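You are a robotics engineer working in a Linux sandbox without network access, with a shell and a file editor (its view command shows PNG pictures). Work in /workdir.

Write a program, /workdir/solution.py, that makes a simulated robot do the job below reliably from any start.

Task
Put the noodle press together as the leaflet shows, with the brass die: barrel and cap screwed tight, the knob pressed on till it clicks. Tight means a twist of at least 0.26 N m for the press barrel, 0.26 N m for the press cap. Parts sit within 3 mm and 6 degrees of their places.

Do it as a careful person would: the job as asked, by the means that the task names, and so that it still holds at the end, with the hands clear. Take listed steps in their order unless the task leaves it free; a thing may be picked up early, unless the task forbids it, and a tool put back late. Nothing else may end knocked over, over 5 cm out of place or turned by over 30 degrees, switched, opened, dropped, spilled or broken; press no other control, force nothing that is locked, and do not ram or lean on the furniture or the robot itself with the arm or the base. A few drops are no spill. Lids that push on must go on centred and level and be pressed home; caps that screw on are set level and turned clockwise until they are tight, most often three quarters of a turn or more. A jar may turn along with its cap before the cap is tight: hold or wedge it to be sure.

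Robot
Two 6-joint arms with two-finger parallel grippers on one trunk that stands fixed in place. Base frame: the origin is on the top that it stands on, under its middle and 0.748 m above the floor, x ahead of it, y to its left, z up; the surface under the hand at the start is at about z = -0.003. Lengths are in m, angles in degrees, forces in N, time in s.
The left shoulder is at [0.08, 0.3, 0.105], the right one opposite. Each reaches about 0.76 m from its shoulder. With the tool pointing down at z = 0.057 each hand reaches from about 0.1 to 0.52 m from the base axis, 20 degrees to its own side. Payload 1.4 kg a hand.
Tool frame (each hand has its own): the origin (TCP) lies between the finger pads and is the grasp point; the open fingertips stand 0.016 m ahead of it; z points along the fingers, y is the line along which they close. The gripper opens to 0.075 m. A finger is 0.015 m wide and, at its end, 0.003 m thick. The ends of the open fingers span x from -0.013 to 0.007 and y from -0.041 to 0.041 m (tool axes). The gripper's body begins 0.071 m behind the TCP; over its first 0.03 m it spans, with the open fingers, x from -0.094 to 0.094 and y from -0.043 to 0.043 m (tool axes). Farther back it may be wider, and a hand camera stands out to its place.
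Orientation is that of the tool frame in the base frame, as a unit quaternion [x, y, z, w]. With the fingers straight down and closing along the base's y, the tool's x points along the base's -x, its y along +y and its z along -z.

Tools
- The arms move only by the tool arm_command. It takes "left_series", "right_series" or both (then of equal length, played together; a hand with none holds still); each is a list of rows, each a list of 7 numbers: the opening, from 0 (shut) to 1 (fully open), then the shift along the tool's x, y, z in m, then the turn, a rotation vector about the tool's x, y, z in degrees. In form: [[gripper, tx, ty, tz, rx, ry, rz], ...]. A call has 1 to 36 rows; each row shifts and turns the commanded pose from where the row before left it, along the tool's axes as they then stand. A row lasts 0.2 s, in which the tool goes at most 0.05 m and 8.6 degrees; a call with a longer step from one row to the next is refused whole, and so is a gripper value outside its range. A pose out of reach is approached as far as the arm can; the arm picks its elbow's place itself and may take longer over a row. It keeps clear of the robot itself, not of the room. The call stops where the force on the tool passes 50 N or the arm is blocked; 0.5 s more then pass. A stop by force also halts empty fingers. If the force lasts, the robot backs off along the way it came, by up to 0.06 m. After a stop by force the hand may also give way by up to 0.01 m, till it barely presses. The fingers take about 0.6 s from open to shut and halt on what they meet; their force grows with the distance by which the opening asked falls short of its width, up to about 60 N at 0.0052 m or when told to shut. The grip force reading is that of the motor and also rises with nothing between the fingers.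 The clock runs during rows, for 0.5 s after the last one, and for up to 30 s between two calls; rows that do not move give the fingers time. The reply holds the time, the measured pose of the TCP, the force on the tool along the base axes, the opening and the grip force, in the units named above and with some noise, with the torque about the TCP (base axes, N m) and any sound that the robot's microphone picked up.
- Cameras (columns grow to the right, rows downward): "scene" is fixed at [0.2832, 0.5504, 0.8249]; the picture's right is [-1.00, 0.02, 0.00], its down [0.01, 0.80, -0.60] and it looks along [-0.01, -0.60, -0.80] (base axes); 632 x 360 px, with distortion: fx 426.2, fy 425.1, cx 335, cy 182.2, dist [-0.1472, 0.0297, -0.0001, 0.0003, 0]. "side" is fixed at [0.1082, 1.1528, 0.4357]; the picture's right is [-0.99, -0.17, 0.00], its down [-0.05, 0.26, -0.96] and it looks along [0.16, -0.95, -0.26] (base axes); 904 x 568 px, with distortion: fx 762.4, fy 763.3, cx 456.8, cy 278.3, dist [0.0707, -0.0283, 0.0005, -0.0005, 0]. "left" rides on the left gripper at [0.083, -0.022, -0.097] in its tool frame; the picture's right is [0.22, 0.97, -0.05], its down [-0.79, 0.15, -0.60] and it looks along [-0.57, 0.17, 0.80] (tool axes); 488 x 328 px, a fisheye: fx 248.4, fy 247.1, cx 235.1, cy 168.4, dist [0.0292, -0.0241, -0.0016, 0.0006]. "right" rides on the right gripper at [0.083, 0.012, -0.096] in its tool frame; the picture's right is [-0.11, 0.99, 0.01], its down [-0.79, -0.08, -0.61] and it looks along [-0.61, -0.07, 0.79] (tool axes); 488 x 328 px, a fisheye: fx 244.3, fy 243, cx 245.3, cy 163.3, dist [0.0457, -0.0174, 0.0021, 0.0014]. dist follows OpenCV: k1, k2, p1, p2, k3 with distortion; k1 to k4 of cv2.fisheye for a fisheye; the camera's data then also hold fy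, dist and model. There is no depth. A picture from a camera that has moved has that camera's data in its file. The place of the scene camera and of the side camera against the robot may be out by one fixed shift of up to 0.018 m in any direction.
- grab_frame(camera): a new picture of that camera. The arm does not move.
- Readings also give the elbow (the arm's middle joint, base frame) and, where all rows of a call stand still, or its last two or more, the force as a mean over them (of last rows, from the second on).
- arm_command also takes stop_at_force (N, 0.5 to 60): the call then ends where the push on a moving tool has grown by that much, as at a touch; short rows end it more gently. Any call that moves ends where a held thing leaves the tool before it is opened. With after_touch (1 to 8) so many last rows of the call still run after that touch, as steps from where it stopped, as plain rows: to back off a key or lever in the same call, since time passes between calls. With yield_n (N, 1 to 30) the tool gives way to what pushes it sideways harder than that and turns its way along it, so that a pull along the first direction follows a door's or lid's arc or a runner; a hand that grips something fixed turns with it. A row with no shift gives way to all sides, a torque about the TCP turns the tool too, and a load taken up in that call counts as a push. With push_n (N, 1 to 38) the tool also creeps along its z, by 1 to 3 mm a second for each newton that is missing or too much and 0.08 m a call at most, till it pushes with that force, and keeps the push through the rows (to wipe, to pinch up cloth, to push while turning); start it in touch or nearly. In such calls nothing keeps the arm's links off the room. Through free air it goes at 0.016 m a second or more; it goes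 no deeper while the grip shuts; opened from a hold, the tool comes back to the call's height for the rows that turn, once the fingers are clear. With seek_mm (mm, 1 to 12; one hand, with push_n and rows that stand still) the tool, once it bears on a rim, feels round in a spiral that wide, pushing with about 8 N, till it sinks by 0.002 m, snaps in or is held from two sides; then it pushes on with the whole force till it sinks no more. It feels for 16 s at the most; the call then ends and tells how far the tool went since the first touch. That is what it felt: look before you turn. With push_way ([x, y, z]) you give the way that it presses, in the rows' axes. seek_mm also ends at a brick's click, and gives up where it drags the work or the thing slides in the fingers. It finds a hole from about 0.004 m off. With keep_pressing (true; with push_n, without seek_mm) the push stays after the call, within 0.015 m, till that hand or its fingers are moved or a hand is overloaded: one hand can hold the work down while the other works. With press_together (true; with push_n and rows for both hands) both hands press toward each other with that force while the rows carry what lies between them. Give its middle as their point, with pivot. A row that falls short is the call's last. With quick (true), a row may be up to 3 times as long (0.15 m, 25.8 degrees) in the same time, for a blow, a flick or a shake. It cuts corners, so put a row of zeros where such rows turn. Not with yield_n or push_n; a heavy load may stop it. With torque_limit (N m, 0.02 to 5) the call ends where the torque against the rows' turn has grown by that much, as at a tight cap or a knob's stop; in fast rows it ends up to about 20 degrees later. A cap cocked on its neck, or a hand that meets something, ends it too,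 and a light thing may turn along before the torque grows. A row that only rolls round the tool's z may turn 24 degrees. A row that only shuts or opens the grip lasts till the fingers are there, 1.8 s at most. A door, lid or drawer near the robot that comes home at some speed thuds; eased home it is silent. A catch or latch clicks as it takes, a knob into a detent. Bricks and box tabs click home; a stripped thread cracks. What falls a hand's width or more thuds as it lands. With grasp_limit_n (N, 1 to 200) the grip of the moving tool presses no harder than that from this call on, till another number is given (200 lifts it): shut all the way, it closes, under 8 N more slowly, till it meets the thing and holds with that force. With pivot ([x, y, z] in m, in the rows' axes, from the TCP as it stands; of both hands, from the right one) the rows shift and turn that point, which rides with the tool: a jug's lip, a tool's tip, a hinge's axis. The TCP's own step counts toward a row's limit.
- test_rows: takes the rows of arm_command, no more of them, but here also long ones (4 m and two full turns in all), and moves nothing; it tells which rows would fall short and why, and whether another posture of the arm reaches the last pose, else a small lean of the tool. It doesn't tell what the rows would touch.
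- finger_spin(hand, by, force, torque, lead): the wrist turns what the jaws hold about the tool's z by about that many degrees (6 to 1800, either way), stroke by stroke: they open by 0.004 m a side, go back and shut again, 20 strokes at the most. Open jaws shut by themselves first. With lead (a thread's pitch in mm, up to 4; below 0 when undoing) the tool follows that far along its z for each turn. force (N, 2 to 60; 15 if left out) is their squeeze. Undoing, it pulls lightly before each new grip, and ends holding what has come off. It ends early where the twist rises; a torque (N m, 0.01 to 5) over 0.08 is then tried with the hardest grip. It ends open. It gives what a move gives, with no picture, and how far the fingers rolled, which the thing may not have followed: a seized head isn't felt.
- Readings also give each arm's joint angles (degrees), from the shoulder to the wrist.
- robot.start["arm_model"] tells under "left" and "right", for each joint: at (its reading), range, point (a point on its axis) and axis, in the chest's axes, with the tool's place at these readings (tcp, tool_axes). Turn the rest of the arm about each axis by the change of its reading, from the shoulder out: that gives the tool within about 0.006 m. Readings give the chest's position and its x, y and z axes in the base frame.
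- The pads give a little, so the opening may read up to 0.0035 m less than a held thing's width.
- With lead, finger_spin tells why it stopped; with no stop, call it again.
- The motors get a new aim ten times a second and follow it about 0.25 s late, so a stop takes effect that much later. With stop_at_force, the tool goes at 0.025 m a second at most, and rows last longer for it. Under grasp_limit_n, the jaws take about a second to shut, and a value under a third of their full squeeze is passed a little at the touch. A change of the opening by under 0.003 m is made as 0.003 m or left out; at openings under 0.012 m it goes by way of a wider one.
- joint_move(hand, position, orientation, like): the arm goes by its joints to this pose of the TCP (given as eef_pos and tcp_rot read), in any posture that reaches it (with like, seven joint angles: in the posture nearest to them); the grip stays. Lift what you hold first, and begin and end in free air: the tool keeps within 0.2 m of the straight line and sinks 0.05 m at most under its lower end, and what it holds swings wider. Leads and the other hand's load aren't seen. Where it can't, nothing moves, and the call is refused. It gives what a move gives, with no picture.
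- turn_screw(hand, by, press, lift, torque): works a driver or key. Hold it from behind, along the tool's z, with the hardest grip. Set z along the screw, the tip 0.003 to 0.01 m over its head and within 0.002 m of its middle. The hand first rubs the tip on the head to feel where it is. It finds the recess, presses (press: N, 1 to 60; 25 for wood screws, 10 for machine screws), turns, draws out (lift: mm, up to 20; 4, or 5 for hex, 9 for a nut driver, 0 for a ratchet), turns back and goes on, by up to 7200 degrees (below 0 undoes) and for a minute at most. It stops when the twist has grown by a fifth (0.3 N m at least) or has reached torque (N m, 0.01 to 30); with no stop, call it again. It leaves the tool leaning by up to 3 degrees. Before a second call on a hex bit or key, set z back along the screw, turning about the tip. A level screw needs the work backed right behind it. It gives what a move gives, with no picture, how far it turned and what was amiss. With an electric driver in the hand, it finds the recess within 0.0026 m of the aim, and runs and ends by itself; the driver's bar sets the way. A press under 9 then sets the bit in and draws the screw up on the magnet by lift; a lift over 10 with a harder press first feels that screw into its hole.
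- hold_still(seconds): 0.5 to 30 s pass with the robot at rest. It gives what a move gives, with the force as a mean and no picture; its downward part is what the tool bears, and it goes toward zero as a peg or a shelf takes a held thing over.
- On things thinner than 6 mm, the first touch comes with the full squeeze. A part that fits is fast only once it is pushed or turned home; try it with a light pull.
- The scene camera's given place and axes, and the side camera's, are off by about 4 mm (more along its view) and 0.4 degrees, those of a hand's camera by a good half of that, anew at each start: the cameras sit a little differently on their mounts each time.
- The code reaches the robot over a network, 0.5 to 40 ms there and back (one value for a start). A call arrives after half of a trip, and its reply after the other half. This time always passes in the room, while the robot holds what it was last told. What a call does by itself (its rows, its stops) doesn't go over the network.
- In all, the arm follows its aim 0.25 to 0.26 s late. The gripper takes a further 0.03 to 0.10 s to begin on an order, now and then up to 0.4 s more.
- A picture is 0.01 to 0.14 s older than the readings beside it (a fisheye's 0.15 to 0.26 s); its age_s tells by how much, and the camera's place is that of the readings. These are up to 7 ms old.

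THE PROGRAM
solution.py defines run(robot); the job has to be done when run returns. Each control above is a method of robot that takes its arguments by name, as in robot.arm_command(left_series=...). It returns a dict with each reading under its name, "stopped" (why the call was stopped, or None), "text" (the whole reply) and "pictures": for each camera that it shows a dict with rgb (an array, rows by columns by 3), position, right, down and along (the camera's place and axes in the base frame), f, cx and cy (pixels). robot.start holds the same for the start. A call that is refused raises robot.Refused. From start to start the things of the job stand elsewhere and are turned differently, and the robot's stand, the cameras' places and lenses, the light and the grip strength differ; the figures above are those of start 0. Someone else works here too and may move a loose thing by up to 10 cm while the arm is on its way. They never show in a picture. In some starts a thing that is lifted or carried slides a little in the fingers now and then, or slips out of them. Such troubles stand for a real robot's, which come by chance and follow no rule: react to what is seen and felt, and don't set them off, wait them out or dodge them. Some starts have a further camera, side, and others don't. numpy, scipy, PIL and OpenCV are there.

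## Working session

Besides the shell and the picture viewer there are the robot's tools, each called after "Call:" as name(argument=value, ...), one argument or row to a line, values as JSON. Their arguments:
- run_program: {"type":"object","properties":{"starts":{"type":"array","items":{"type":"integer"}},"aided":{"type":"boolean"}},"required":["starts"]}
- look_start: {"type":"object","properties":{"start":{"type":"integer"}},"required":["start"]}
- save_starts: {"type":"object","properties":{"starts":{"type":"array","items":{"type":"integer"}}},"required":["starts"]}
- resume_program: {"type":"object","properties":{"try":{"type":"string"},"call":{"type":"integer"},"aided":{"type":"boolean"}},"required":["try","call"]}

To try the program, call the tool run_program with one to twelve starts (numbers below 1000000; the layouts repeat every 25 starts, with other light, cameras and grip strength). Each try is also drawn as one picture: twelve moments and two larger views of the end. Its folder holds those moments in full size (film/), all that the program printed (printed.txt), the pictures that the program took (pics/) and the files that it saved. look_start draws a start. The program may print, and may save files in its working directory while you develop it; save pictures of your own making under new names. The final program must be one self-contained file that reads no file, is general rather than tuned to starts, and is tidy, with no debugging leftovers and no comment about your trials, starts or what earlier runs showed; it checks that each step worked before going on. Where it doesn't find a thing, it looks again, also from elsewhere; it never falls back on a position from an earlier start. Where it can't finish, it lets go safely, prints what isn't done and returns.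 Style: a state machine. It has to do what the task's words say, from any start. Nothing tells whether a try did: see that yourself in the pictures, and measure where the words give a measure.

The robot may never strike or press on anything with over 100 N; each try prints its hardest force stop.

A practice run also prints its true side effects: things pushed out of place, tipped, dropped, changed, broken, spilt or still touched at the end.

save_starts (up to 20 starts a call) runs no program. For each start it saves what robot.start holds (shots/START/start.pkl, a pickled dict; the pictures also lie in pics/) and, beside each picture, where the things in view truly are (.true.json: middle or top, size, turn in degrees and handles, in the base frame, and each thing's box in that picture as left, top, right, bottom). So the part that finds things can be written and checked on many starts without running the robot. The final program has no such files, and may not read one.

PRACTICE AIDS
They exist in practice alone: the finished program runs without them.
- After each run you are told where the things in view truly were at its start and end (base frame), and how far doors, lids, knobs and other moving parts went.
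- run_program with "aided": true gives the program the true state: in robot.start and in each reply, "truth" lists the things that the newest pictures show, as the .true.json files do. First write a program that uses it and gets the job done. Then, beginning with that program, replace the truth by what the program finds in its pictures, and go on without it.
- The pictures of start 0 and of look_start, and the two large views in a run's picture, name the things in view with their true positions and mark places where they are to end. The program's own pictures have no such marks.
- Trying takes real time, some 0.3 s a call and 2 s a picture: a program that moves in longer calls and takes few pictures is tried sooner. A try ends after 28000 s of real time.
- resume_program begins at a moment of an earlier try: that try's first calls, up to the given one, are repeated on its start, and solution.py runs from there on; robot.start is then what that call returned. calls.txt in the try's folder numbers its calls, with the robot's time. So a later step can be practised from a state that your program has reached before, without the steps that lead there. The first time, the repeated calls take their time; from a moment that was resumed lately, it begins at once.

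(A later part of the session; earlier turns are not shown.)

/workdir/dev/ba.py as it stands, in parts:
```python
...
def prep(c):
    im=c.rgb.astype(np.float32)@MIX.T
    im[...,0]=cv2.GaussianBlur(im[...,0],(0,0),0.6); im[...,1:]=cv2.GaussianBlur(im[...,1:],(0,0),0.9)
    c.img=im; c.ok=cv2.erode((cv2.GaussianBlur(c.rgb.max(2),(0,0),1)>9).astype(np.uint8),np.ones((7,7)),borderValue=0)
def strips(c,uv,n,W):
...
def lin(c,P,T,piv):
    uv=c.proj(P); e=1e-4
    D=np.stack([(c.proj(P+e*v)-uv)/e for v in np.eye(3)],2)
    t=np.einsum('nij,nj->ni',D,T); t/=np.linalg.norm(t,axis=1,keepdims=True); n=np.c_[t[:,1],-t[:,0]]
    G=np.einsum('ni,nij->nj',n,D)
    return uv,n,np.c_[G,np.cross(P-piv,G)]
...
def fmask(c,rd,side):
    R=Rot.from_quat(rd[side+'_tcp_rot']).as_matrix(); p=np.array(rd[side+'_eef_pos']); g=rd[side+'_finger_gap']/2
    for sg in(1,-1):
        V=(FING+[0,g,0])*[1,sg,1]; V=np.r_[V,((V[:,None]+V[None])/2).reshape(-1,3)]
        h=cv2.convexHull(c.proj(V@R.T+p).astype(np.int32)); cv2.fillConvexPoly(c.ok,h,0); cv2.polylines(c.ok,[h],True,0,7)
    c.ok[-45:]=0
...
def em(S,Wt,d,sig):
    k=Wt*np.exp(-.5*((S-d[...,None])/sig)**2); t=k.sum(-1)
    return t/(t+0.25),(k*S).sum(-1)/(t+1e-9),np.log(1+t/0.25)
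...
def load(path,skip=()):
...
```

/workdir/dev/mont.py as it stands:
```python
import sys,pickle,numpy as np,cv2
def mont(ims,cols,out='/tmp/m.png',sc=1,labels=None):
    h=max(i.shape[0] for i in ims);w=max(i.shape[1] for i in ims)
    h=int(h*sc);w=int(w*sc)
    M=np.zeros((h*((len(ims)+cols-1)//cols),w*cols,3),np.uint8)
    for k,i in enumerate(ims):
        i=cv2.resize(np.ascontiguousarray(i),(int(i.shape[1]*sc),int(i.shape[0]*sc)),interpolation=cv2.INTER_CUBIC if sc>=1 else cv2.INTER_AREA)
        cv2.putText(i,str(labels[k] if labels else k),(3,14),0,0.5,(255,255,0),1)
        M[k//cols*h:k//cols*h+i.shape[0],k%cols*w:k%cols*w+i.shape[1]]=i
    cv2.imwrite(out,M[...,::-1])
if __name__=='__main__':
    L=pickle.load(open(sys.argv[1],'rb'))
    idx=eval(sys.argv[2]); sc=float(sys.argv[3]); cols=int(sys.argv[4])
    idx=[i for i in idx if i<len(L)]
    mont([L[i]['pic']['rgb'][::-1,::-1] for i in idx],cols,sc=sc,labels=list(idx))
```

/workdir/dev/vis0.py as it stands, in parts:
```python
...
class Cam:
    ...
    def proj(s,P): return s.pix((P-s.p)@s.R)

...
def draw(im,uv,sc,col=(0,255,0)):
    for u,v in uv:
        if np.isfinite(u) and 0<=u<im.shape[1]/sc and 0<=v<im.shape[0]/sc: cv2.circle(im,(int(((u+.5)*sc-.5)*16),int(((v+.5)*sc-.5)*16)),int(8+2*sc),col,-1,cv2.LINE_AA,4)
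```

```bash
cd /workdir; head -21 runs/008_start0/printed.txt | tail -18
```

```text
[-0.14 -0.11  0.49 -0.78  0.11 -0.41]
0.3 [ 0.24  0.35  0.06  0.63 -0.08  0.43]
0.6 [0.74 0.5  0.45 0.69 0.29 0.52]
0.9 [0.85 0.99 0.65 0.79 0.38 0.56]
1.2 [1.16 1.16 1.13 0.7  0.62 0.72]
1.5 [1.51 1.5  1.38 0.83 1.25 1.3 ]
1.6 [1.58 1.48 1.65 0.84 1.3  1.36]
1.7 [1.65 1.78 1.5  1.21 1.35 1.47]
1.8 [1.77 1.83 1.75 1.26 1.37 1.59]
1.5 [1.53 1.65 1.77 1.06 1.35 1.56]
1.2 [1.24 1.68 1.19 1.14 1.39 1.64]
0.9 [0.98 0.98 1.17 1.08 1.24 1.35]
0.6 [0.75 0.89 0.75 1.06 1.11 1.09]
0.3 [0.44 0.59 0.46 0.74 0.97 0.72]
0 [ 0.1   0.2  -0.    0.73  0.58  0.52]
0 [0.2  0.14 0.06 0.65 0.79 0.68]
left t 20.0 n 1 err mm [0.5 2.2 1.2] deg [ 0.6 -0.1  0.7] F [0.1, -0.6, 2.3] 
26 [ 0.7  2.  26.7] [-0.8, -0.6, 2.3] [0.07, 0.01, 0.07] [ 0.02 -0.05  0.32 -0.65 -0.74 -0.43] 
```

```bash
cd /workdir/dev && cat > legs.py <<'E'
from ba import *
from scipy.optimize import minimize
D=pickle.load(open('ba2.pkl','rb')); run='006_start3'; Ls,things,sc=D[run]; L=pickle.load(open(f'../runs/{run}/log.pkl','rb'))
S=[t for t in things if t['name']=='press stand'][0]; cams=[]
for d in Ls:
    c=Cam(L[d['i']]['pic']); prep(c); fmask(c,d['read'],d['side']); c.p,c.R=d['p'],d['R']
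    if np.linalg.norm(c.p-S['o'])<0.36: cams.append(c)
def pts(v,c):
    P=[];T=[]
    for k in range(3):
        a=S['yawr']+v[7]*10+k*2*np.pi/3; e=np.array([np.cos(a),np.sin(a),0]); z=np.array([0,0,1.])
        for A,B,r in((v[0]*e+.015*z,v[1]*e+.058*z,v[4]),(.062*e+v[2]*z,.037*e+v[3]*z,v[5])):
            A=A*sc+S['o'];B=B*sc+S['o']; n=np.cross(B-A,c.p-A); n/=np.linalg.norm(n)
            for u in np.linspace(0,1,6):
                for s in(1,-1): P.append(A+(B-A)*u+s*r*sc*n); T.append(B-A)
    return np.array(P),np.array(T)
v=np.array([.076,.072,.072,.079,.005,.005,0,0])
for sig in [3,3,2,2,1.5,1,1,1,.7]:
    H=np.eye(8)*1e3;b=np.zeros(8);ll=[]
    for c in cams:
        P,T=pts(v,c); uv,n,J=lin(c,P,T,c.p); i=np.clip(np.round(uv).astype(int),0,[487,327]); ok=c.ok[i[:,1],i[:,0]]
        w,m,l=em(*strips(c,uv,n,8),np.zeros(len(P)),sig); w*=ok; ll+=list(l[ok>0])
        A=np.stack([((pts(v+1e-5*e,c)[0]-P)*J[:,:3]).sum(1)/1e-5 for e in np.eye(8)],1); H+=A.T@(A*w[:,None]); b+=A.T@(w*m)
    v+=np.linalg.solve(H,b)
print(v*1e3,np.mean(ll))
E
python3 legs.py
```

```text
[76.47 72.32 71.94 78.61  7.11  6.38  0.   -0.86] 0.22755383630054893
```

```bash
cd /workdir/dev && cat >> legs.py <<'E'
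ims=[]
for c in cams[::5][:4]:
    im=cv2.resize(c.rgb,None,fx=1.3,fy=1.3); draw(im,c.proj(pts(v,c)[0]),1.3); ims.append(im[::-1,::-1])
mont(ims,2)
E
python3 legs.py
```

```text
[76.47 72.32 71.94 78.61  7.11  6.38  0.   -0.86] 0.22755383630054893
```

View /tmp/m.png

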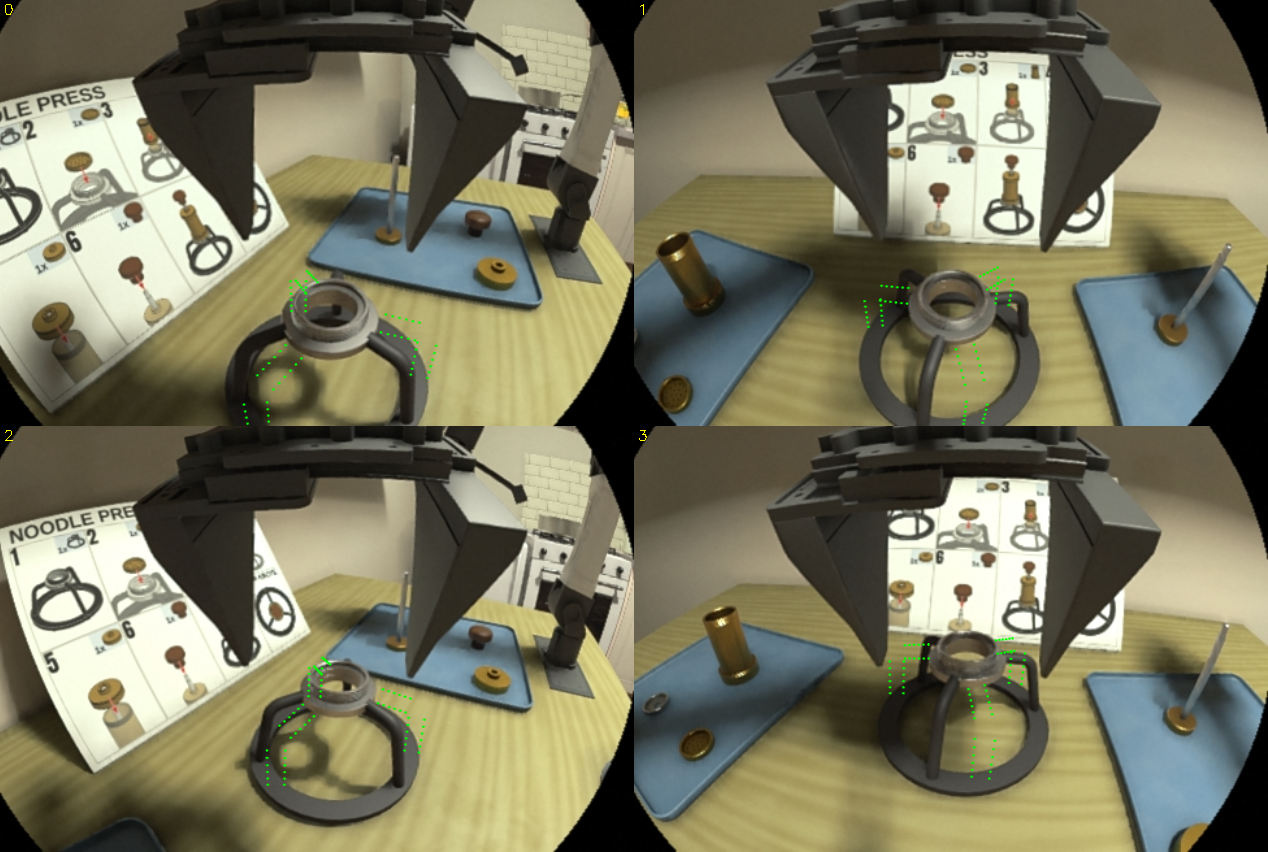

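```bash
cd /workdir/dev && sed -i 's/v=np.array(\[.076,.072,.072,.079,.005,.005,0,0\])/v=np.array([.076,.072,.072,.079,.005,.005,0,-.0524])/' legs.py && python3 legs.py
```

```text
[ 74.79  64.29  72.35  78.43   4.99   5.1    0.   -52.71] 0.9262126576604348
```

```bash
mkdir -p /workdir/src && cd /workdir/src && cat > p0_geom.py <<'E'
"""Puts the noodle press together: brass die, barrel, piston, cap and knob, in that order.

The hand cameras find the parts by fitting their outlines.  Every fit also refines one joint
estimate of the table's height, the parts' size and the errors of the arms' readings.  The wrists
cannot point straight down as high as the press stands, so the hands work with leaning fingers
and screw about the press's axis in strokes.  Job, at the end, is the state machine.

Lengths are in metres and angles in radians; DEG and MM mark numbers given in other units.
"""
from dataclasses import dataclass

import cv2
import numpy as np
from scipy.spatial.transform import Rotation

DEG = np.pi / 180
MM = 0.001
UP = np.array([0.0, 0.0, 1.0])
SIDES = ("left", "right")
norm = np.linalg.norm
inverse = np.linalg.inv


# ---------------------------------------------------------------------------------- geometry

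def skew(v):
    return np.array([[0, -v[2], v[1]], [v[2], 0, -v[0]], [-v[1], v[0], 0]], float)


def rotation(vector):
    """The matrix of a rotation vector."""
    return cv2.Rodrigues(np.asarray(vector, float))[0]


def rotation_vector(matrix):
    return Rotation.from_matrix(matrix).as_rotvec()


def turn_between(a, b):
    """The rotation vector that takes direction a to direction b the shortest way."""
    axis = np.cross(a, b)
    return axis / (norm(axis) + 1e-12) * np.arctan2(norm(axis), np.dot(a, b))


def frame(position=(0, 0, 0), axes=np.eye(3)):
    pose = np.eye(4)
    pose[:3, :3], pose[:3, 3] = axes, position
    return pose


def transform(pose, points):
    return np.asarray(points) @ pose[:3, :3].T + pose[:3, 3]


def moved(pose, step):
    """The pose shifted by step[:3] and turned by step[3:] about its own origin (outer axes)."""
    return frame(pose[:3, 3] + step[:3], rotation(step[3:]) @ pose[:3, :3])


def difference(pose, start):
    """The step that moves start to pose."""
    return np.r_[pose[:3, 3] - start[:3, 3], rotation_vector(pose[:3, :3] @ start[:3, :3].T)]


def shifted(pose, shift):
    return frame(pose[:3, 3] + shift, pose[:3, :3])


def turned_about(pose, point, vector):
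    turn = rotation(vector)
    return frame(point - turn @ point, turn) @ pose


def twist_map(point, axes=np.eye(3)):
    """Takes a small shift and a small turn about point, in these axes, to a twist at the origin."""
    return np.block([[axes, skew(point) @ axes], [np.zeros((3, 3)), axes]])


def heading(angle):
    return np.array([np.cos(angle), np.sin(angle), 0.0])


def bearing(vector):
    return np.arctan2(vector[1], vector[0])


def wrapped(angle):
    return (angle + np.pi) % (2 * np.pi) - np.pi


def leaning(toward, lean):
    """Tool axes with a level closing line and the fingers leaning from plumb toward a heading."""
    return rotation(UP * toward) @ rotation([0, -lean, 0]) @ np.diag([-1.0, 1.0, -1.0])


E
cat > p1_shapes.py <<'E'
# ------------------------------------------------------------------------------------ shapes

class Solid:
    """A turned body.  Its profile lists (radius, height) in mm, counter-clockwise; a third
    number marks a rounded corner, which shows only where it forms the outline."""

    def __init__(self, profile, place=np.eye(4)):
        self.corners = np.array([corner[:2] for corner in profile]) * MM
        self.sharp = [len(corner) == 2 for corner in profile]
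        self.faces = np.roll(self.corners, -1, 0) - self.corners
        self.normals = self.faces[:, ::-1] * [1, -1] / norm(self.faces, axis=1, keepdims=True)
        self.place, self.into = place, inverse(place)

    def edges(self, eye, spacing):
        """Points on the edges that face the eye, their tangents, and which lie on the outline."""
        eye = transform(self.into, eye)
        away, facing = norm(eye[:2]) + 1e-9, bearing(eye)
        found = []
        for i, (radius, height) in enumerate(self.corners):
            if radius > 0:
                count = max(6, int(2 * np.pi * radius / spacing))
                angle = (np.arange(count) + 0.5) * 2 * np.pi / count
                below, above = (n[0] * (away * np.cos(angle) - radius) + n[1] * (eye[2] - height) > 0
                                for n in self.normals[[i - 1, i]])
                keep = (below | above) if self.sharp[i] else (below ^ above)
                c, s = np.cos(angle[keep] + facing), np.sin(angle[keep] + facing)
                found.append(np.column_stack([radius * c, radius * s, height + 0 * c,
                                              -s, c, 0 * c, (below ^ above)[keep]]))
            normal, (wider, higher) = self.normals[i], self.faces[i]
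            count = round(np.hypot(wider, higher) / spacing)
            if normal[0] < 0.05 or count == 0:
                continue
            grazing = (radius - normal[1] * (eye[2] - height) / normal[0]) / away
            if abs(grazing) < 1:
                along = (np.arange(count)[:, None] + 0.5) / count
                for angle in facing + np.arccos(grazing) * np.array([1, -1]):
                    tangent = wider * heading(angle) + higher * UP
                    points = radius * heading(angle) + height * UP + along * tangent
                    found.append(np.hstack([points, np.tile([*tangent / norm(tangent), 1], (count, 1))]))
        found = np.vstack(found)
        return transform(self.place, found[:, :3]), found[:, 3:6] @ self.place[:3, :3].T, found[:, 6] > 0

    def hides(self, points, eye):
        """Which points this body hides from the eye."""
        points = transform(self.into, points)
        ray = transform(self.into, eye) - points
        ray /= norm(ray, axis=1, keepdims=True)
        a, b, c = ((u[:, :2] * v[:, :2]).sum(1) for u, v in ((ray, ray), (ray, points), (points, points)))
        radius, height = self.corners.T[:, :, None]
        wider, higher = self.faces.T[:, :, None]
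        flat = higher == 0
        slope = wider / np.where(flat, 1, higher)
        reach = (height - points[:, 2]) / (ray[:, 2] + 1e-12)
        out = np.sqrt(np.abs(a * reach ** 2 + 2 * b * reach + c)) - radius
        hit = flat & (reach > 0.6 * MM) & (out * (out - wider) < 0)
        cone, growth = radius + slope * (points[:, 2] - height), slope * ray[:, 2]
        square, linear = a - growth ** 2 + 1e-12, b - cone * growth
        root = linear ** 2 - square * (c - cone ** 2)
        for sign in (1, -1):
            reach = (sign * np.sqrt(np.abs(root)) - linear) / square
            up = points[:, 2] + reach * ray[:, 2] - height
            hit |= (root > 0) & (reach > 0.6 * MM) & (up * (up - higher) < 0)
        return hit.any(0)


def tube(start, end, radius):
    """A round bar between two points (all in mm)."""
    length = norm(end - start)
    return Solid([(0, 0), (radius, 0, 1), (radius, length, 1), (0, length)],
                 frame(start * MM, rotation(turn_between(UP, end - start))))


class Shape:
    """A part of middling size: its origin is the middle of its foot, its z is its axis."""

    def __init__(self, *solids):
        self.solids = solids
        self.radius, self.height = np.vstack([solid.corners for solid in solids]).max(0)

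    def edges(self, eye, spacing):
        points, tangents, outline = map(np.concatenate, zip(*(s.edges(eye, spacing) for s in self.solids)))
        seen = ~self.hides(points, eye)
        return points[seen], tangents[seen], outline[seen]

    def hides(self, points, eye):
        return np.any([solid.hides(points, eye) for solid in self.solids], axis=0)


RING = Solid([(66.2, 0), (85.2, 0), (85.2, 9.1), (66.2, 9.1)])
NECK = Solid([(18.4, 75.7), (33, 75.7), (33, 83), (24.7, 83), (24.7, 94.5), (22.8, 94.5),
              (22.8, 89.7), (18.4, 89.7)])
LEGS = [tube(r0 * heading(angle) + z0 * UP, r1 * heading(angle) + z1 * UP, 5)
        for angle in (0, 120 * DEG, 240 * DEG)
        for r0, z0, r1, z1 in ((76, 10, 61.8, 68), (57, 73.6, 33, 79.4))]
SHAPES = {
    "stand": Shape(RING, NECK, *LEGS),
    "die": Shape(Solid([(0, 0), (21.4, 0), (21.4, 6), (18.6, 6), (18.6, 2), (0, 2)])),
    "barrel": Shape(Solid([(25.5, 0), (28.6, 0), (28.6, 16.2), (23.2, 16.2), (23.2, 92.1),
                           (20.8, 92.1), (20.8, 12), (25.5, 12)])),
    "piston": Shape(Solid([(0, 0), (20, 0), (20, 8.7), (4.6, 8.7), (4.6, 113.5), (3.7, 113.5),
                           (3.7, 127.1), (0, 127.1)])),
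    "cap": Shape(Solid([(24, 0), (27.9, 0), (27.9, 12.2), (9.4, 12.2), (9.4, 19.7), (5.3, 19.7),
                        (5.3, 10), (24, 10)])),
    "knob": Shape(Solid([(0, 0), (12, 0), (12, 17), (19.4, 18.3, 1), (21.8, 21, 1), (21.8, 30.5, 1),
                         (20.3, 33, 1), (12.4, 36.7, 1), (0, 37.7, 1)])),
}
ROUND_STAND = Shape(RING, NECK)
TRAY_FLOOR = 4 * MM

# One finger in the tool's axes, y counted from its pad: the edges that its camera sees, and its hull.
FINGER_EDGES = np.array([[(-41, 1.66, -23), (-6.2, 0, 16.3)], [(4, 0.66, 17.6), (5.4, 3, 16.65)],
                         [(5.4, 3, 16.65), (5.75, 7.7, -11.4)], [(5.75, 7.7, -11.4), (5.6, 20.55, -41.9)]]) * MM
FINGER_HULLS = [np.array(hull) * MM for hull in (
    [(5, 0, 17), (-7, 0, 17), (5, 3, 17), (-7, 3, 17), (6, 0, -11), (6, 8, -11), (-31, 0, -11), (-31, 8, -11)],
    [(6, 0, -11), (6, 8, -11), (-31, 0, -11), (-31, 8, -11), (6, 25, -48), (6, 28, -62), (6, 0, -62),
     (-80, 0, -62), (-60, 38, -62)])]


E
cat > p2_view.py <<'E'
# ---------------------------------------------------------------------------------- pictures

@dataclass
class Posture:
    """An arm as its motors tell it."""
    pose: np.ndarray       # of the tool
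    joints: np.ndarray
    jacobian: np.ndarray
    weight: np.ndarray     # torque of the arm's own weight on each joint
    way: np.ndarray        # the way each joint turned last, from -1 to 1


class View:
    """One picture from a hand's fisheye camera."""
    CHANNELS = np.float32([[0.33, 0.34, 0.33], [0.8, 0, -0.8], [0.5, -1, 0.5]])
    DIRECTIONS = 12

    def __init__(self, picture, side, posture, mount, gap):
        self.side, self.posture, self.gap = side, posture, gap
        self.focal = np.array([picture["f"], picture["fy"]])
        self.centre = np.array([picture["cx"], picture["cy"]])
        self.lens = np.r_[np.asarray(picture["dist"])[3::-1], 1.0]
        raw = np.asarray(picture["rgb"], np.float32)
        self.colour = cv2.GaussianBlur(raw, (0, 0), 1.0)
        self.image = cv2.GaussianBlur(raw, (0, 0), 0.9) @ self.CHANNELS.T
        self.image[..., 0] = cv2.GaussianBlur(raw @ self.CHANNELS[0], (0, 0), 0.6)
        self.clear = self._clear_of_gripper(mount)
        self._edge_maps = {}

    def project(self, points):
        """Pixels of points given in the camera's axes."""
        off = np.hypot(points[..., 0], points[..., 1]) + 1e-12
        angle = np.arctan2(off, points[..., 2])
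        bent = angle * np.polyval(self.lens, np.minimum(angle ** 2, 2.0))
        return points[..., :2] * (bent / off)[..., None] * self.focal + self.centre

    def _clear_of_gripper(self, mount):
        rows, columns = np.indices(self.colour.shape[:2])
        rim = norm((np.dstack([columns, rows]) - self.centre) / self.focal, axis=2) > 0.9
        clear = np.uint8(~(rim & (self.colour.max(2) < 10)))
        body = np.array([(x, y, z) for x in (-90, 5) for y in (-60, 60) for z in (-56, -100)]) * MM
        fingers = [(hull + [0, self.gap / 2, 0]) * [1, sign, 1] for hull in FINGER_HULLS for sign in (1, -1)]
        for hull in fingers + [body]:
            dense = (hull[:, None] + hull).reshape(-1, 3) / 2
            pixels = self.project(transform(inverse(mount), dense)).round().astype(np.int32)
            cv2.fillConvexPoly(clear, cv2.convexHull(pixels), 0)
        return cv2.erode(clear, np.ones((5, 5)), borderValue=0) > 0

    def index(self, pixels):
        """Rows and columns of pixels; those outside land on the border, which is never clear."""
        pixels = (pixels + 0.5).astype(int)
        return tuple(np.clip(pixels[..., 1 - i], 0, self.clear.shape[i] - 1) for i in (0, 1))

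    @staticmethod
    def _edge_worth(across, along, light):
        """From 0 to 1: how plainly an edge shows, by the squared gradients across and along it."""
        return across / (across + 6 * along + (1 + 0.03 * light) ** 2)

    def edge_match(self, pixels, normals, slack):
        """How plainly edges with these normals show within slack pixels of these places."""
        if not self._edge_maps:
            gx, gy = (cv2.Sobel(self.image, -1, *order, scale=1 / 8) for order in ((1, 0), (0, 1)))
            xx, xy, yy = (gx * gx).sum(2), (gx * gy).sum(2), (gy * gy).sum(2)
            maps = []
            for angle in np.arange(self.DIRECTIONS) * np.pi / self.DIRECTIONS:
                c, s = float(np.cos(angle)), float(np.sin(angle))
                across = c * c * xx + 2 * c * s * xy + s * s * yy
                beside = [cv2.warpAffine(across, np.float32([[1, 0, k * c], [0, 1, k * s]]), across.shape[::-1])
                          for k in (1.5, -1.5)]
                crest = (across >= np.maximum(*beside)) & self.clear
                maps.append(crest * self._edge_worth(across, xx + yy - across, self.image[..., 0]))
            self._edge_maps[0] = np.array(maps)
        if slack not in self._edge_maps:
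            disc = cv2.getStructuringElement(cv2.MORPH_ELLIPSE, (2 * slack + 1, 2 * slack + 1))
            self._edge_maps[slack] = np.array([cv2.GaussianBlur(cv2.dilate(layer, disc), (0, 0), slack / 2)
                                               for layer in self._edge_maps[0]])
        direction = np.arctan2(normals[..., 1], normals[..., 0]) * self.DIRECTIONS / np.pi
        return self._edge_maps[slack][(direction.round().astype(int) % self.DIRECTIONS, *self.index(pixels))]

    def edges_near(self, pixels, normals):
        """For each pixel the plainest few edges along its normal: their offsets and their worth."""
        offsets = np.arange(-6, 6.1, 0.5)
        line = pixels[:, None] + offsets[:, None] * normals[:, None]
        aside = 1.2 * normals[:, None, ::-1] * [1, -1]
        one, middle, other = (cv2.remap(self.image, np.float32(line + k * aside), None, cv2.INTER_CUBIC,
                                        borderMode=cv2.BORDER_REPLICATE) for k in (-1, 0, 1))
        mean = (one + middle + other) / 3
        across = norm(mean[:, 4:] - mean[:, :-4], axis=2) / 2
        along = norm(one - other, axis=2)[:, 3:-3] / 2.4
        before, at, after = across[:, :-2], across[:, 1:-1], across[:, 2:]
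        crest = (at > before) & (at >= after)
        worth = crest * self._edge_worth(at ** 2, along ** 2, mean[:, 3:-3, 0])
        places = offsets[3:-3] + crest * 0.25 * (before - after) / np.minimum(before - 2 * at + after, -1e-6)
        best = np.argsort(-worth, axis=1)[:, :4]
        return np.take_along_axis(places, best, 1), np.take_along_axis(worth, best, 1)

    def tints(self, pixels):
        """Warmth (red against blue) and redness (red against green), each from -1 to 1."""
        red, green, blue = np.moveaxis(self.colour[self.index(pixels)], -1, 0)
        return (red - blue) / (red + blue + 10), (red - green) / (red + green + 10)


E
cat > p3_world.py <<'E'
# ------------------------------------------------------------------------------ the estimate

@dataclass
class Thing:
    carrier: str           # "table", "stand", or the side of the hand that holds it
    place: np.ndarray      # its expected pose on the carrier


@dataclass
class Outline:
    """Expected edge points in a picture."""
    pixels: np.ndarray
    normals: np.ndarray
    slopes: np.ndarray     # change of the pixels with the estimated numbers
    outer: np.ndarray      # which points lie on a silhouette
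    share: float           # how much of the whole is in sight


@dataclass
class Fit:
    quality: float         # from 0 to 1: how much of the silhouette was met by edges
    share: float
    merit: float = -np.inf
    mean: np.ndarray = None
    spread: np.ndarray = None


class World:
    """A Kalman filter over the errors of both arms and cameras, the table's height, the parts'
    size and the pose of every part.  Its measurements are edges in the hands' pictures."""
    ARM_DOUBT = np.r_[np.array([1, 1.5, 1.2, 1.8, 1.2, 2.5]) * DEG,            # joints' zeros
                      np.array([0.01, 0.15, 0.25, 0.35, 0.25, 0.01]) * DEG,    # sag for each N m
                      np.full(6, 0.6 * DEG),                                   # joints' scales
                      np.array([0.05, 0.08, 0.06, 0.1, 0.1, 0.2]) * DEG,       # backlash
                      np.full(3, 2 * MM), np.full(3, 0.3 * DEG),               # foot of the arm
                      np.full(3, 3.5 * MM), np.full(3, 0.3 * DEG)]             # tool
    PLAY = np.array([0.07, 0.1, 0.1, 0.14, 0.14, 0.16]) * DEG
    MOUNT_DOUBT = np.r_[2 * MM, 2 * MM, 3.5 * MM, np.full(3, 0.2 * DEG)]
    MODEL_DOUBT = np.r_[np.full(3, 0.15 * MM), np.full(3, 0.12 * DEG), 0.002]
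    FIT_FOUND = 0.5

    def __init__(self, mounts):
        self.mounts = mounts
        self.things = {}
        self.last_joints = {side: np.zeros(6) for side in SIDES}
        doubts = {"table": [8 * MM], "size": [0.03], "model": self.MODEL_DOUBT}
        doubts.update({name: np.zeros(6) for name in SHAPES})
        for side in SIDES:
            doubts.update({("arm", side): self.ARM_DOUBT, ("play", side): self.PLAY,
                           ("mount", side): self.MOUNT_DOUBT})
        ends = np.cumsum([len(doubt) for doubt in doubts.values()])
        self.slot = {key: slice(end - len(doubts[key]), end) for key, end in zip(doubts, ends)}
        self.mean = np.zeros(ends[-1])
        self.spread = np.diag(np.concatenate(list(doubts.values())) ** 2)

    # What is estimated

    def value(self, key):
        return self.mean[self.slot[key]]

    @property
    def size(self):
        return 1 + self.value("size")[0]

    @property
    def table(self):
        return self.value("table")[0]

    def loosen(self, key, doubt, keep=1.0):
        """Keeps only that share of what is known about some numbers, and adds new doubt."""
        slot = self.slot[key]
        self.mean[slot] *= keep
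        self.spread[slot] *= keep
        self.spread[:, slot] *= keep
        self.spread[slot, slot] += np.diag(np.square(doubt))

    def put(self, name, carrier, place, doubt):
        self.things[name] = Thing(carrier, place)
        self.loosen(name, doubt, keep=0.0)

    def carried_by(self, carrier):
        return [name for name, thing in self.things.items() if thing.carrier == carrier]

    def mount(self, side):
        return self.mounts[side] @ moved(np.eye(4), self.value(("mount", side)))

    @staticmethod
    def _arm_errors(posture):
        """How each of an arm's unknowns moves its tool."""
        jacobian, pose = posture.jacobian, posture.pose
        middle = np.array([0, 15, 85, 55, 90, 0]) * DEG
        return np.hstack([jacobian, jacobian * posture.weight, jacobian * (posture.joints - middle),
                          jacobian * posture.way, twist_map(-pose[:3, 3]), np.kron(np.eye(2), pose[:3, :3])])

    def _play_kept(self, side, posture):
        return np.exp(-np.abs(posture.joints - self.last_joints[side]).max() / (25 * DEG))

    def tool_error(self, side, posture):
        """The step from where a tool is read to where it truly is."""
        play = self.value(("play", side)) * self._play_kept(side, posture)
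        return self._arm_errors(posture) @ self.value(("arm", side)) + posture.jacobian @ play

    def tool(self, side, posture):
        return moved(posture.pose, self.tool_error(side, posture))

    def camera(self, view):
        return self.tool(view.side, view.posture) @ self.mount(view.side)

    def place(self, name):
        """A part's pose on its carrier."""
        thing, step = self.things[name], self.value(name)
        if thing.carrier in SIDES:
            return moved(np.eye(4), step) @ thing.place
        place = moved(thing.place, step)
        if thing.carrier == "stand":
            place[:3, 3] *= self.size
        return place

    def _carrier_pose(self, name, posture):
        carrier = self.things[name].carrier
        if carrier in SIDES:
            return self.tool(carrier, posture)
        return self.pose("stand") if carrier == "stand" else frame(UP * self.table)

    def pose(self, name, posture=None):
        """A part's pose in the base frame; a held one needs the posture of its arm."""
        return self._carrier_pose(name, posture) @ self.place(name)

    def position(self, name):
        return self.pose(name)[:3, 3]

    # What a picture should show

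    def _twists(self, name, view):
        """How a hand, the table or a part moves with each of the estimated numbers."""
        twists = np.zeros((6, len(self.mean)))
        if name == "table":
            twists[2, self.slot[name]] = 1
        elif name in SIDES:
            at_tool = twist_map(view.posture.pose[:3, 3])
            twists[:, self.slot["arm", name]] = at_tool @ self._arm_errors(view.posture)
            twists[:, self.slot["play", name]] = at_tool @ view.posture.jacobian
        else:
            carrier, base = self.things[name].carrier, self._carrier_pose(name, view.posture)
            pivot = base[:3, 3] if carrier in SIDES else self.position(name)
            twists = self._twists(carrier, view)
            twists[:, self.slot[name]] = twist_map(pivot, base[:3, :3])
        return twists

    def hidden(self, view, points, but=None):
        """Which points lie behind a known part."""
        eye = self.camera(view)[:3, 3]
        rays = (points - eye) / norm(points - eye, axis=1, keepdims=True)
        hidden = np.zeros(len(points), bool)
        for name, thing in self.things.items():
            if name != but and thing.carrier in ("table", "stand", view.side):
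                shape, pose = SHAPES[name], self.pose(name, view.posture)
                to_middle = transform(pose, UP * shape.height / 2) - eye
                near = norm(np.cross(rays, to_middle), axis=1) < 1.1 * np.hypot(shape.radius, shape.height / 2)
                if near.any():
                    into = inverse(pose)
                    hidden[near] |= shape.hides(transform(into, points[near]) / self.size,
                                                transform(into, eye) / self.size)
        return hidden

    def _edge_points(self, view, name, eye):
        """Points and tangents in the base frame, which are outer ones, and the centre of scaling."""
        if name == "fingers":
            rows = [np.r_[start + (end - start) * along + [0, view.gap / 2, 0], end - start] * ([1, sign, 1] * 2)
                    for sign in (1, -1) for start, end in FINGER_EDGES
                    for along in np.linspace(0, 1, 4 + int(norm(end - start) / (3 * MM)))[1:-1]]
            rows, tool = np.array(rows), self.tool(view.side, view.posture)
            points = transform(tool, rows[:, :3])
            return points, rows[:, 3:] @ tool[:3, :3].T, np.ones(len(rows), bool), points
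        shape, pose = SHAPES[name], self.pose(name, view.posture)
        eye = transform(inverse(pose), eye) / self.size
        spacing = min(4 * MM, 3 * norm(eye - UP * shape.height / 2) / view.focal[0])
        points, tangents, outer = shape.edges(eye, spacing)
        centre = self.position("stand") if self.things[name].carrier == "stand" else pose[:3, 3]
        return transform(pose, points * self.size), tangents @ pose[:3, :3].T, outer, centre

    def outline(self, view, names):
        camera = self.camera(view)
        into = inverse(camera)
        camera_twists = self._twists(view.side, view)
        camera_twists[:, self.slot["mount", view.side]] = twist_map(camera[:3, 3], camera[:3, :3])
        pieces, whole, middle = [], 0, None
        for name in names:
            points, tangents, outer, centre = self._edge_points(view, name, camera[:3, 3])
            middle = points.mean(0) if middle is None else middle
            whole += outer.sum()
            pixels = view.project(transform(into, points))
            seen = view.clear[view.index(pixels)] | (name == "fingers")
            seen[seen] = ~self.hidden(view, points[seen], but=name)
            growth = (points - centre)[seen] / self.size
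            points, tangents, pixels = points[seen], tangents[seen], pixels[seen]
            nudged = view.project(transform(into, points[:, None] + 1e-5 * np.eye(3)))
            shift = (nudged - pixels[:, None]).transpose(0, 2, 1) / 1e-5
            twists = self._twists(view.side if name == "fingers" else name, view) - camera_twists
            model = self.slot["model"].start
            twists[:, model:model + 6] = twist_map(middle)
            slopes = np.concatenate([shift, np.cross(points[:, None], shift)], axis=2) @ twists
            slopes[:, :, self.slot["size"]] = shift @ growth[:, :, None]
            slopes[:, :, model + 6:model + 7] = shift @ (points - middle)[:, :, None]
            along = (shift @ tangents[:, :, None])[:, :, 0]
            normals = along[:, ::-1] * [1, -1] / (norm(along, axis=1, keepdims=True) + 1e-12)
            pieces.append((pixels, normals, slopes, outer[seen]))
        pixels, normals, slopes, outer = map(np.concatenate, zip(*pieces))
        return Outline(pixels, normals, slopes, outer, outer.sum() / max(whole, 1))

    # Fitting

    def begin(self, view):
        """Takes note of a new picture: the joints' play has changed since the last one."""
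        keep = 0.97 * self._play_kept(view.side, view.posture)
        self.loosen(("play", view.side), self.PLAY * np.sqrt(1 - keep ** 2), keep)
        self.last_joints[view.side] = view.posture.joints

    @staticmethod
    def _guesses(view, outline, root):
        """A few distinct corrections, in units of doubt, that bring the outline onto edges."""
        random = np.random.default_rng(0)
        some = np.argsort(random.random(len(outline.outer)) - 0.5 * outline.outer)[:130]
        slopes = (outline.slopes[some] @ root).reshape(-1, len(root))
        shapes, sizes, axes = np.linalg.svd(slopes / np.sqrt(len(some)), full_matrices=False)
        wide = sizes > 0.5
        if sizes[0] < 1.0:
            return [np.zeros(len(root))]
        sizes, axes = sizes[wide], axes[wide]
        shapes = np.float32(shapes[:, wide] * sizes * np.sqrt(len(some))).T
        cloud = 1.3 * random.standard_normal((int(np.clip(300 * sizes[0], 500, 5000)), len(sizes)))
        for slack in (6, 4, 3, 2, 2, 1, 1):
            if slack > max(2, sizes[0]):
                continue
            pixels = np.float32(outline.pixels[some]) + (np.float32(cloud) @ shapes).reshape(len(cloud), -1, 2)
            match = view.edge_match(pixels, outline.normals[some], slack).mean(1)
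            best = cloud[np.argsort(0.004 * (cloud ** 2).sum(1) - match)[:60]]
            jitter = random.standard_normal((14, *best.shape)) * np.minimum(0.6, 0.55 * slack / sizes)
            cloud = np.vstack([best, *(best + jitter)])
        guesses = [np.zeros(len(sizes))]
        for guess in best:
            if len(guesses) < 4 and all(norm((guess - other) * sizes) > 1.5 for other in guesses):
                guesses.append(guess)
        return [guess @ axes for guess in guesses]

    def _refine(self, view, names, root, guess):
        """Draws the outline onto the nearest edges, from a guess; the estimate stays as it is."""
        prior, fit = self.mean, Fit(0.0, 0.0)
        for widths in ((2, 1.5, 1.2, 1), (1, 0.8, 0.7, 0.7, 0.7)):
            self.mean = prior + root @ guess
            outline = self.outline(view, names)
            self.mean = prior
            if outline.outer.sum() < 12:
                return Fit(0.0, outline.share)
            offsets, worth = view.edges_near(outline.pixels, outline.normals)
            slopes = np.einsum("ni,nij->nj", outline.normals, outline.slopes) @ root
            offsets = offsets + (slopes @ guess)[:, None]
            trust = np.where(outline.outer, 1.5, 0.7)
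            for width in widths:
                pull = worth * np.exp(-0.5 * ((offsets - (slopes @ guess)[:, None]) / width) ** 2)
                total = pull.sum(1)
                weights = trust / (total + 0.25)
                firmness = np.eye(len(root)) + slopes.T @ (slopes * (weights * total)[:, None])
                guess = np.linalg.solve(firmness, slopes.T @ (weights * (pull * offsets).sum(1)))
            merit = 0.5 * np.mean(trust * np.log1p(total / 0.25)) * min(len(total), 150) - 0.5 * guess @ guess
            fit = Fit(np.mean(np.minimum(total / 0.35, 1)[outline.outer]), outline.share, merit,
                      prior + root @ guess, root @ np.linalg.solve(firmness, root.T))
        return fit

    def try_fit(self, view, names):
        """The best fit of these parts, taken together, to a picture."""
        self.loosen("model", self.MODEL_DOUBT, keep=0.0)
        outline = self.outline(view, names)
        if outline.outer.sum() < 12:
            return Fit(0.0, outline.share)
        root = np.linalg.cholesky(self.spread + 1e-12 * np.eye(len(self.mean)))
        fits = [self._refine(view, names, root, guess) for guess in self._guesses(view, outline, root)]
        return max(fits, key=lambda fit: fit.merit)

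    def accept(self, fit):
        self.mean, self.spread = fit.mean.copy(), (fit.spread + fit.spread.T) / 2

    def fit(self, view, names, quality=FIT_FOUND, share=0.25):
        """Fits parts to a picture and learns from it if they are plainly there."""
        fit = self.try_fit(view, names)
        found = fit.quality >= quality and fit.share >= share
        if found:
            self.accept(fit)
        return found

    def saved(self):
        return dict(self.things), self.mean.copy(), self.spread.copy()

    def restore(self, saved):
        self.things, self.mean, self.spread = dict(saved[0]), saved[1].copy(), saved[2].copy()


E
cat > p5_hand.py <<'E'
# -------------------------------------------------------------------------------------- arms

class Trouble(Exception):
    """A step did not work."""


class Arm:
    """The kinematics of one arm, from the robot's own model."""
    USED = [0, 1, 3, 4, 5, 6]
    LINK_WEIGHTS = np.array([14.0, 10.0, 4.4, 3.9, 6.9])
    MARGIN = 2.5 * DEG

    def __init__(self, model, chest):
        self.rest = np.array(model["at"])[self.USED] * DEG
        self.low, self.high = np.array(model["range"])[self.USED].T * DEG
        self.points = np.array(model["point"])[self.USED] + chest
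        self.axes = np.array(model["axis"])[self.USED]
        self.axes /= norm(self.axes, axis=1, keepdims=True)
        self.tool = frame(np.add(model["tcp"], chest), rotation(rotation_vector(np.array(model["tool_axes"]).T)))
        self.foot = self.points[0] * [1, 1, 0]

    def forward(self, joints):
        """The tool's pose, its Jacobian and the places of the joints."""
        link, axes, points = np.eye(4), np.zeros((6, 3)), np.zeros((6, 3))
        for i, angle in enumerate(joints - self.rest):
            axes[i], points[i] = link[:3, :3] @ self.axes[i], transform(link, self.points[i])
            turn = rotation(self.axes[i] * angle)
            link = link @ frame(self.points[i] - turn @ self.points[i], turn)
        pose = link @ self.tool
        return pose, np.vstack([np.cross(axes, pose[:3, 3] - points).T, axes.T]), points

    def posture(self, joints, way):
        pose, jacobian, points = self.forward(joints)
        masses = np.array([points[1:3].mean(0), points[2:4].mean(0), points[4], points[5],
                           transform(pose, [-0.04, 0, -0.09])])
        carried = self.LINK_WEIGHTS * (np.arange(5) >= np.arange(6)[:, None] - 1)
        levers = carried @ masses - carried.sum(1, keepdims=True) * points
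        return Posture(pose, joints, jacobian, (np.cross(UP, levers) * jacobian[3:].T).sum(1), way)

    def solve(self, pose, joints=None, margin=MARGIN):
        """Joint angles that give the pose, or None."""
        if joints is None:
            joints = np.array([0, 15, 85, 55, 90, 0]) * DEG
            joints[0] = bearing(pose[:3, 3] - self.foot) * self.axes[0, 2]
        low = np.maximum(self.low + margin, [-np.inf, -np.inf, 22 * DEG + 2 * margin, -np.inf, -np.inf, -np.inf])
        scale = np.repeat([1, 0.2], 3)
        for _ in range(25):
            reached, jacobian, _ = self.forward(joints)
            miss, jacobian = difference(pose, reached) * scale, jacobian * scale[:, None]
            if norm(miss) < 0.02 * MM:
                return joints
            damping = (1e-6 + 0.02 * miss @ miss) * np.eye(6)
            step = jacobian.T @ np.linalg.solve(jacobian @ jacobian.T + damping, miss)
            joints = np.clip(joints + step / max(1, 2 * np.abs(step).max()), low, self.high - margin)
        return None


def camera_frame(picture):
    axes = np.array([picture["right"], picture["down"], picture["along"]], float).T
    return frame(picture["position"], rotation(rotation_vector(axes)))


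class Hand:
    """Moves one arm.  All poses given to it are true ones: it allows for the estimated errors of
    the readings, for the joints' friction and, when asked to push, for their softness."""
    OPEN = 0.075
    FRICTION = np.array([0.1, 0.15, 0.15, 0.5, 0.5, 0.45]) * DEG    # how far a moving joint trails
    STIFFNESS = np.array([350, 400, 350, 12, 10, 10.0])             # N m a radian

    def __init__(self, robot, side, arm, world):
        self.robot, self.side, self.arm, self.world = robot, side, arm, world
        self.opening = self.OPEN
        self.way = np.zeros(6)
        self.trim = np.zeros(6)
        self.load = np.zeros(6)
        self._read(robot.start)
        self.aim = self.posture.joints
        self.command = self.posture.pose

    def _read(self, reply):
        side = self.side
        pose = frame(reply[side + "_eef_pos"], Rotation.from_quat(reply[side + "_tcp_rot"]).as_matrix())
        joints = np.array(reply[side + "_joint angles"])[Arm.USED] * DEG
        reached, jacobian, _ = self.arm.forward(joints)
        miss = difference(pose, reached) * np.repeat([1, 0.4], 3)
        self.posture = self.arm.posture(joints + np.linalg.lstsq(jacobian, miss, rcond=0.01)[0], self.way)
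        self.gap = reply[side + "_finger_gap"]
        self.force = np.array(reply[side + "_force"])
        self.reply = reply

    @property
    def pose(self):
        return self.world.tool(self.side, self.posture)

    @property
    def position(self):
        return self.pose[:3, 3]

    def bearing(self, point):
        return bearing(point - self.arm.foot)

    def distance(self, point):
        return norm((point - self.arm.foot)[:2])

    def joints_for(self, pose, near=None, margin=Arm.MARGIN):
        """Joint readings at which the tool truly has this pose, or None."""
        joints = self.arm.solve(pose, margin=-3 * DEG) if near is None else near
        for limit in (-3 * DEG, margin):
            if joints is None:
                break
            error = self.world.tool_error(self.side, self.arm.posture(joints, self.way))
            joints = self.arm.solve(moved(pose, -error), joints, limit)
        return joints

    def reaches(self, pose, margin=Arm.MARGIN):
        return self.joints_for(pose, margin=margin) is not None

    def _send(self, commands, **options):
        """Plays commanded poses as rows; tells whether all of them ran."""
        rows = []
        for command in commands:
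            step = difference(command, self.command)
            count = int(max(norm(step[:3]) / 0.048, norm(step[3:]) / (8.4 * DEG))) + 1
            for _ in range(count):
                back = self.command[:3, :3].T
                rows.append(np.r_[self.opening / self.OPEN, back @ step[:3] / count,
                                  back @ step[3:] / count / DEG].tolist())
                self.command = moved(self.command, step / count)
        for first in range(0, len(rows), 36):
            self._read(self.robot.arm_command(**{self.side + "_series": rows[first:first + 36]}, **options))
            if self.reply["stopped"]:
                self.aim, self.command, self.load = self.posture.joints, self.posture.pose, np.zeros(6)
                return False
        return True

    def drive(self, path, load=np.zeros(6), rest=1, **options):
        """Follows joint angles, one set a row, while the force and torque that the tool
        is to exert change evenly to load."""
        commands = []
        for i, joints in enumerate(path):
            self.way = np.clip(self.way + (joints - self.aim) / (0.1 * DEG), -1, 1)
            self.aim = joints
            exerted = self.load + (load - self.load) * (i + 1) / len(path)
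            bend = self.arm.forward(joints)[1].T @ exerted / self.STIFFNESS
            asked = joints + self.way * self.FRICTION + self.trim + bend
            commands.append(self.arm.forward(np.clip(asked, self.arm.low, self.arm.high))[0])
        self.load = load
        return self._send(commands + commands[-1:] * rest, **options)

    def follow(self, poses, **options):
        path = [self.aim]
        for pose in poses:
            joints = self.joints_for(pose, path[-1])
            if joints is not None:
                path.append(joints)
            elif pose is poses[-1]:
                raise Trouble(f"the {self.side} hand cannot reach its goal")
        return self.drive(path[1:], **options)

    def line(self, start, end, step):
        """Poses from start to end; long ways curve round the foot of the arm."""
        swing = wrapped(self.bearing(end[:3, 3]) - self.bearing(start[:3, 3]))
        rest = difference(turned_about(end, self.arm.foot, -swing * UP), start)
        length = norm(rest[:3]) + abs(swing) * self.distance(end[:3, 3])
        count = int(max(length / step, norm(difference(end, start)[3:]) / (3.5 * step))) + 1
        return [turned_about(moved(start, rest * share), self.arm.foot, swing * share * UP)
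                for share in np.arange(1, count + 1) / count]

    def move(self, *poses, step=0.035, **options):
        """Goes through the poses, at most step a row; tells whether nothing stopped it."""
        starts = (self.world.tool(self.side, self.arm.posture(self.aim, self.way)), *poses)
        return self.follow([p for start, end in zip(starts, poses) for p in self.line(start, end, step)], **options)

    def settle(self, pose, point=(0, 0, 0), within=0.4 * MM, tries=6):
        """Trims the big joints, in free air, till a point of the tool is where the pose has it."""
        for _ in range(tries):
            at = transform(self.pose, point)
            miss = transform(pose, point) - at
            if norm(miss * [1, 1, 0.5]) < within:
                break
            levers = (twist_map(self.position - at) @ self.posture.jacobian)[:3, :3]
            step = np.linalg.solve(levers.T @ levers + 0.03 ** 2 * np.eye(3), levers.T @ miss)
            self.trim[:3] = np.clip(self.trim[:3] + 0.8 * step, -1.5 * DEG, 1.5 * DEG)
            self.drive([self.aim], self.load)

    def grip(self, opening, force=200):
        self.opening = float(np.clip(opening, 0, self.OPEN))
        self._send([self.command] * 3, grasp_limit_n=force)

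    def look(self):
        picture = self.robot.grab_frame(camera=self.side)["pictures"][self.side]
        self.posture = self.arm.posture(self.posture.joints, self.way)
        self.posture.pose = camera_frame(picture) @ inverse(self.world.mounts[self.side])
        view = View(picture, self.side, self.posture, self.world.mount(self.side), self.gap)
        self.world.begin(view)
        return view


E
cat > ../dev/log.py <<'E'

# ---- development only
import pickle, time, copy
np.set_printoptions(suppress=True, precision=2, linewidth=170)
LOG = []
_View_init = View.__init__
def _vi(self, picture, *a):
    _View_init(self, picture, *a); self.picture = picture
View.__init__ = _vi
class Spy:
    def __init__(s, robot): s.robot = robot; s.start = robot.start; s.Refused = robot.Refused; s.truth = robot.start.get('truth'); s.n = 0
    def __getattr__(s, k):
        def f(**kw):
            r = getattr(s.robot, k)(**kw); s.n += 1
            if k == 'grab_frame': s.truth = r.get('truth')
            return r
        return f
_look = Hand.look
def _lk(self):
    v = _look(self)
    LOG.append(dict(side=self.side, pic=v.picture, posture=dict(v.posture.__dict__), gap=v.gap, truth=self.robot.truth, call=self.robot.n,
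                    things={k: (t.carrier, t.place) for k, t in self.world.things.items()}, mean=self.world.mean.copy(), spread=self.world.spread.copy(), mounts=self.world.mounts))
    return v
Hand.look = _lk
def dump():
    pickle.dump(LOG, open('log.pkl', 'wb'))
E
cat > ../dev/ex2.py <<'E'
def run(robot):
    robot=Spy(robot); st=robot.start
    arms={s:Arm(st['arm_model'][s],np.array(st['chest position'])) for s in SIDES}
    W=World({s:inverse(arms[s].tool)@camera_frame(st['pictures'][s]) for s in SIDES})
    H={s:Hand(robot,s,arms[s],W) for s in SIDES}
    def post(h,az,r,z,lean,sw=0):
        sg=1 if h.side=='left' else -1
        return frame(h.arm.foot+r*heading(az*sg*DEG)+z*UP,leaning((az+sw)*sg*DEG,lean*DEG))
    for h in H.values():
        b=h.bearing(h.position); h.move(frame(h.arm.foot+0.3*heading(b)+0.2*UP,leaning(b,16*DEG)))
    for h in H.values():
        for p in [(45,.25,.2,15),(0,.25,.2,15),(-25,.36,.2,22),(-45,.25,.2,15),(-60,.17,.19,18),(-10,.17,.19,18),(-10,.25,.2,25,-45),(20,.2,.2,20)]:
            T=post(h,*p); h.move(T,rest=2); h.look(); e=difference(T,h.pose); 
            if norm(e[:3])>0.006: print(h.side,p,e[:3]*1e3,e[3:]/DEG,h.reply['stopped'])
    dump()
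E
cat p0* p1* p2* p3* p5* ../dev/log.py ../dev/ex2.py > ../solution.py
```

```text
(no output)
```

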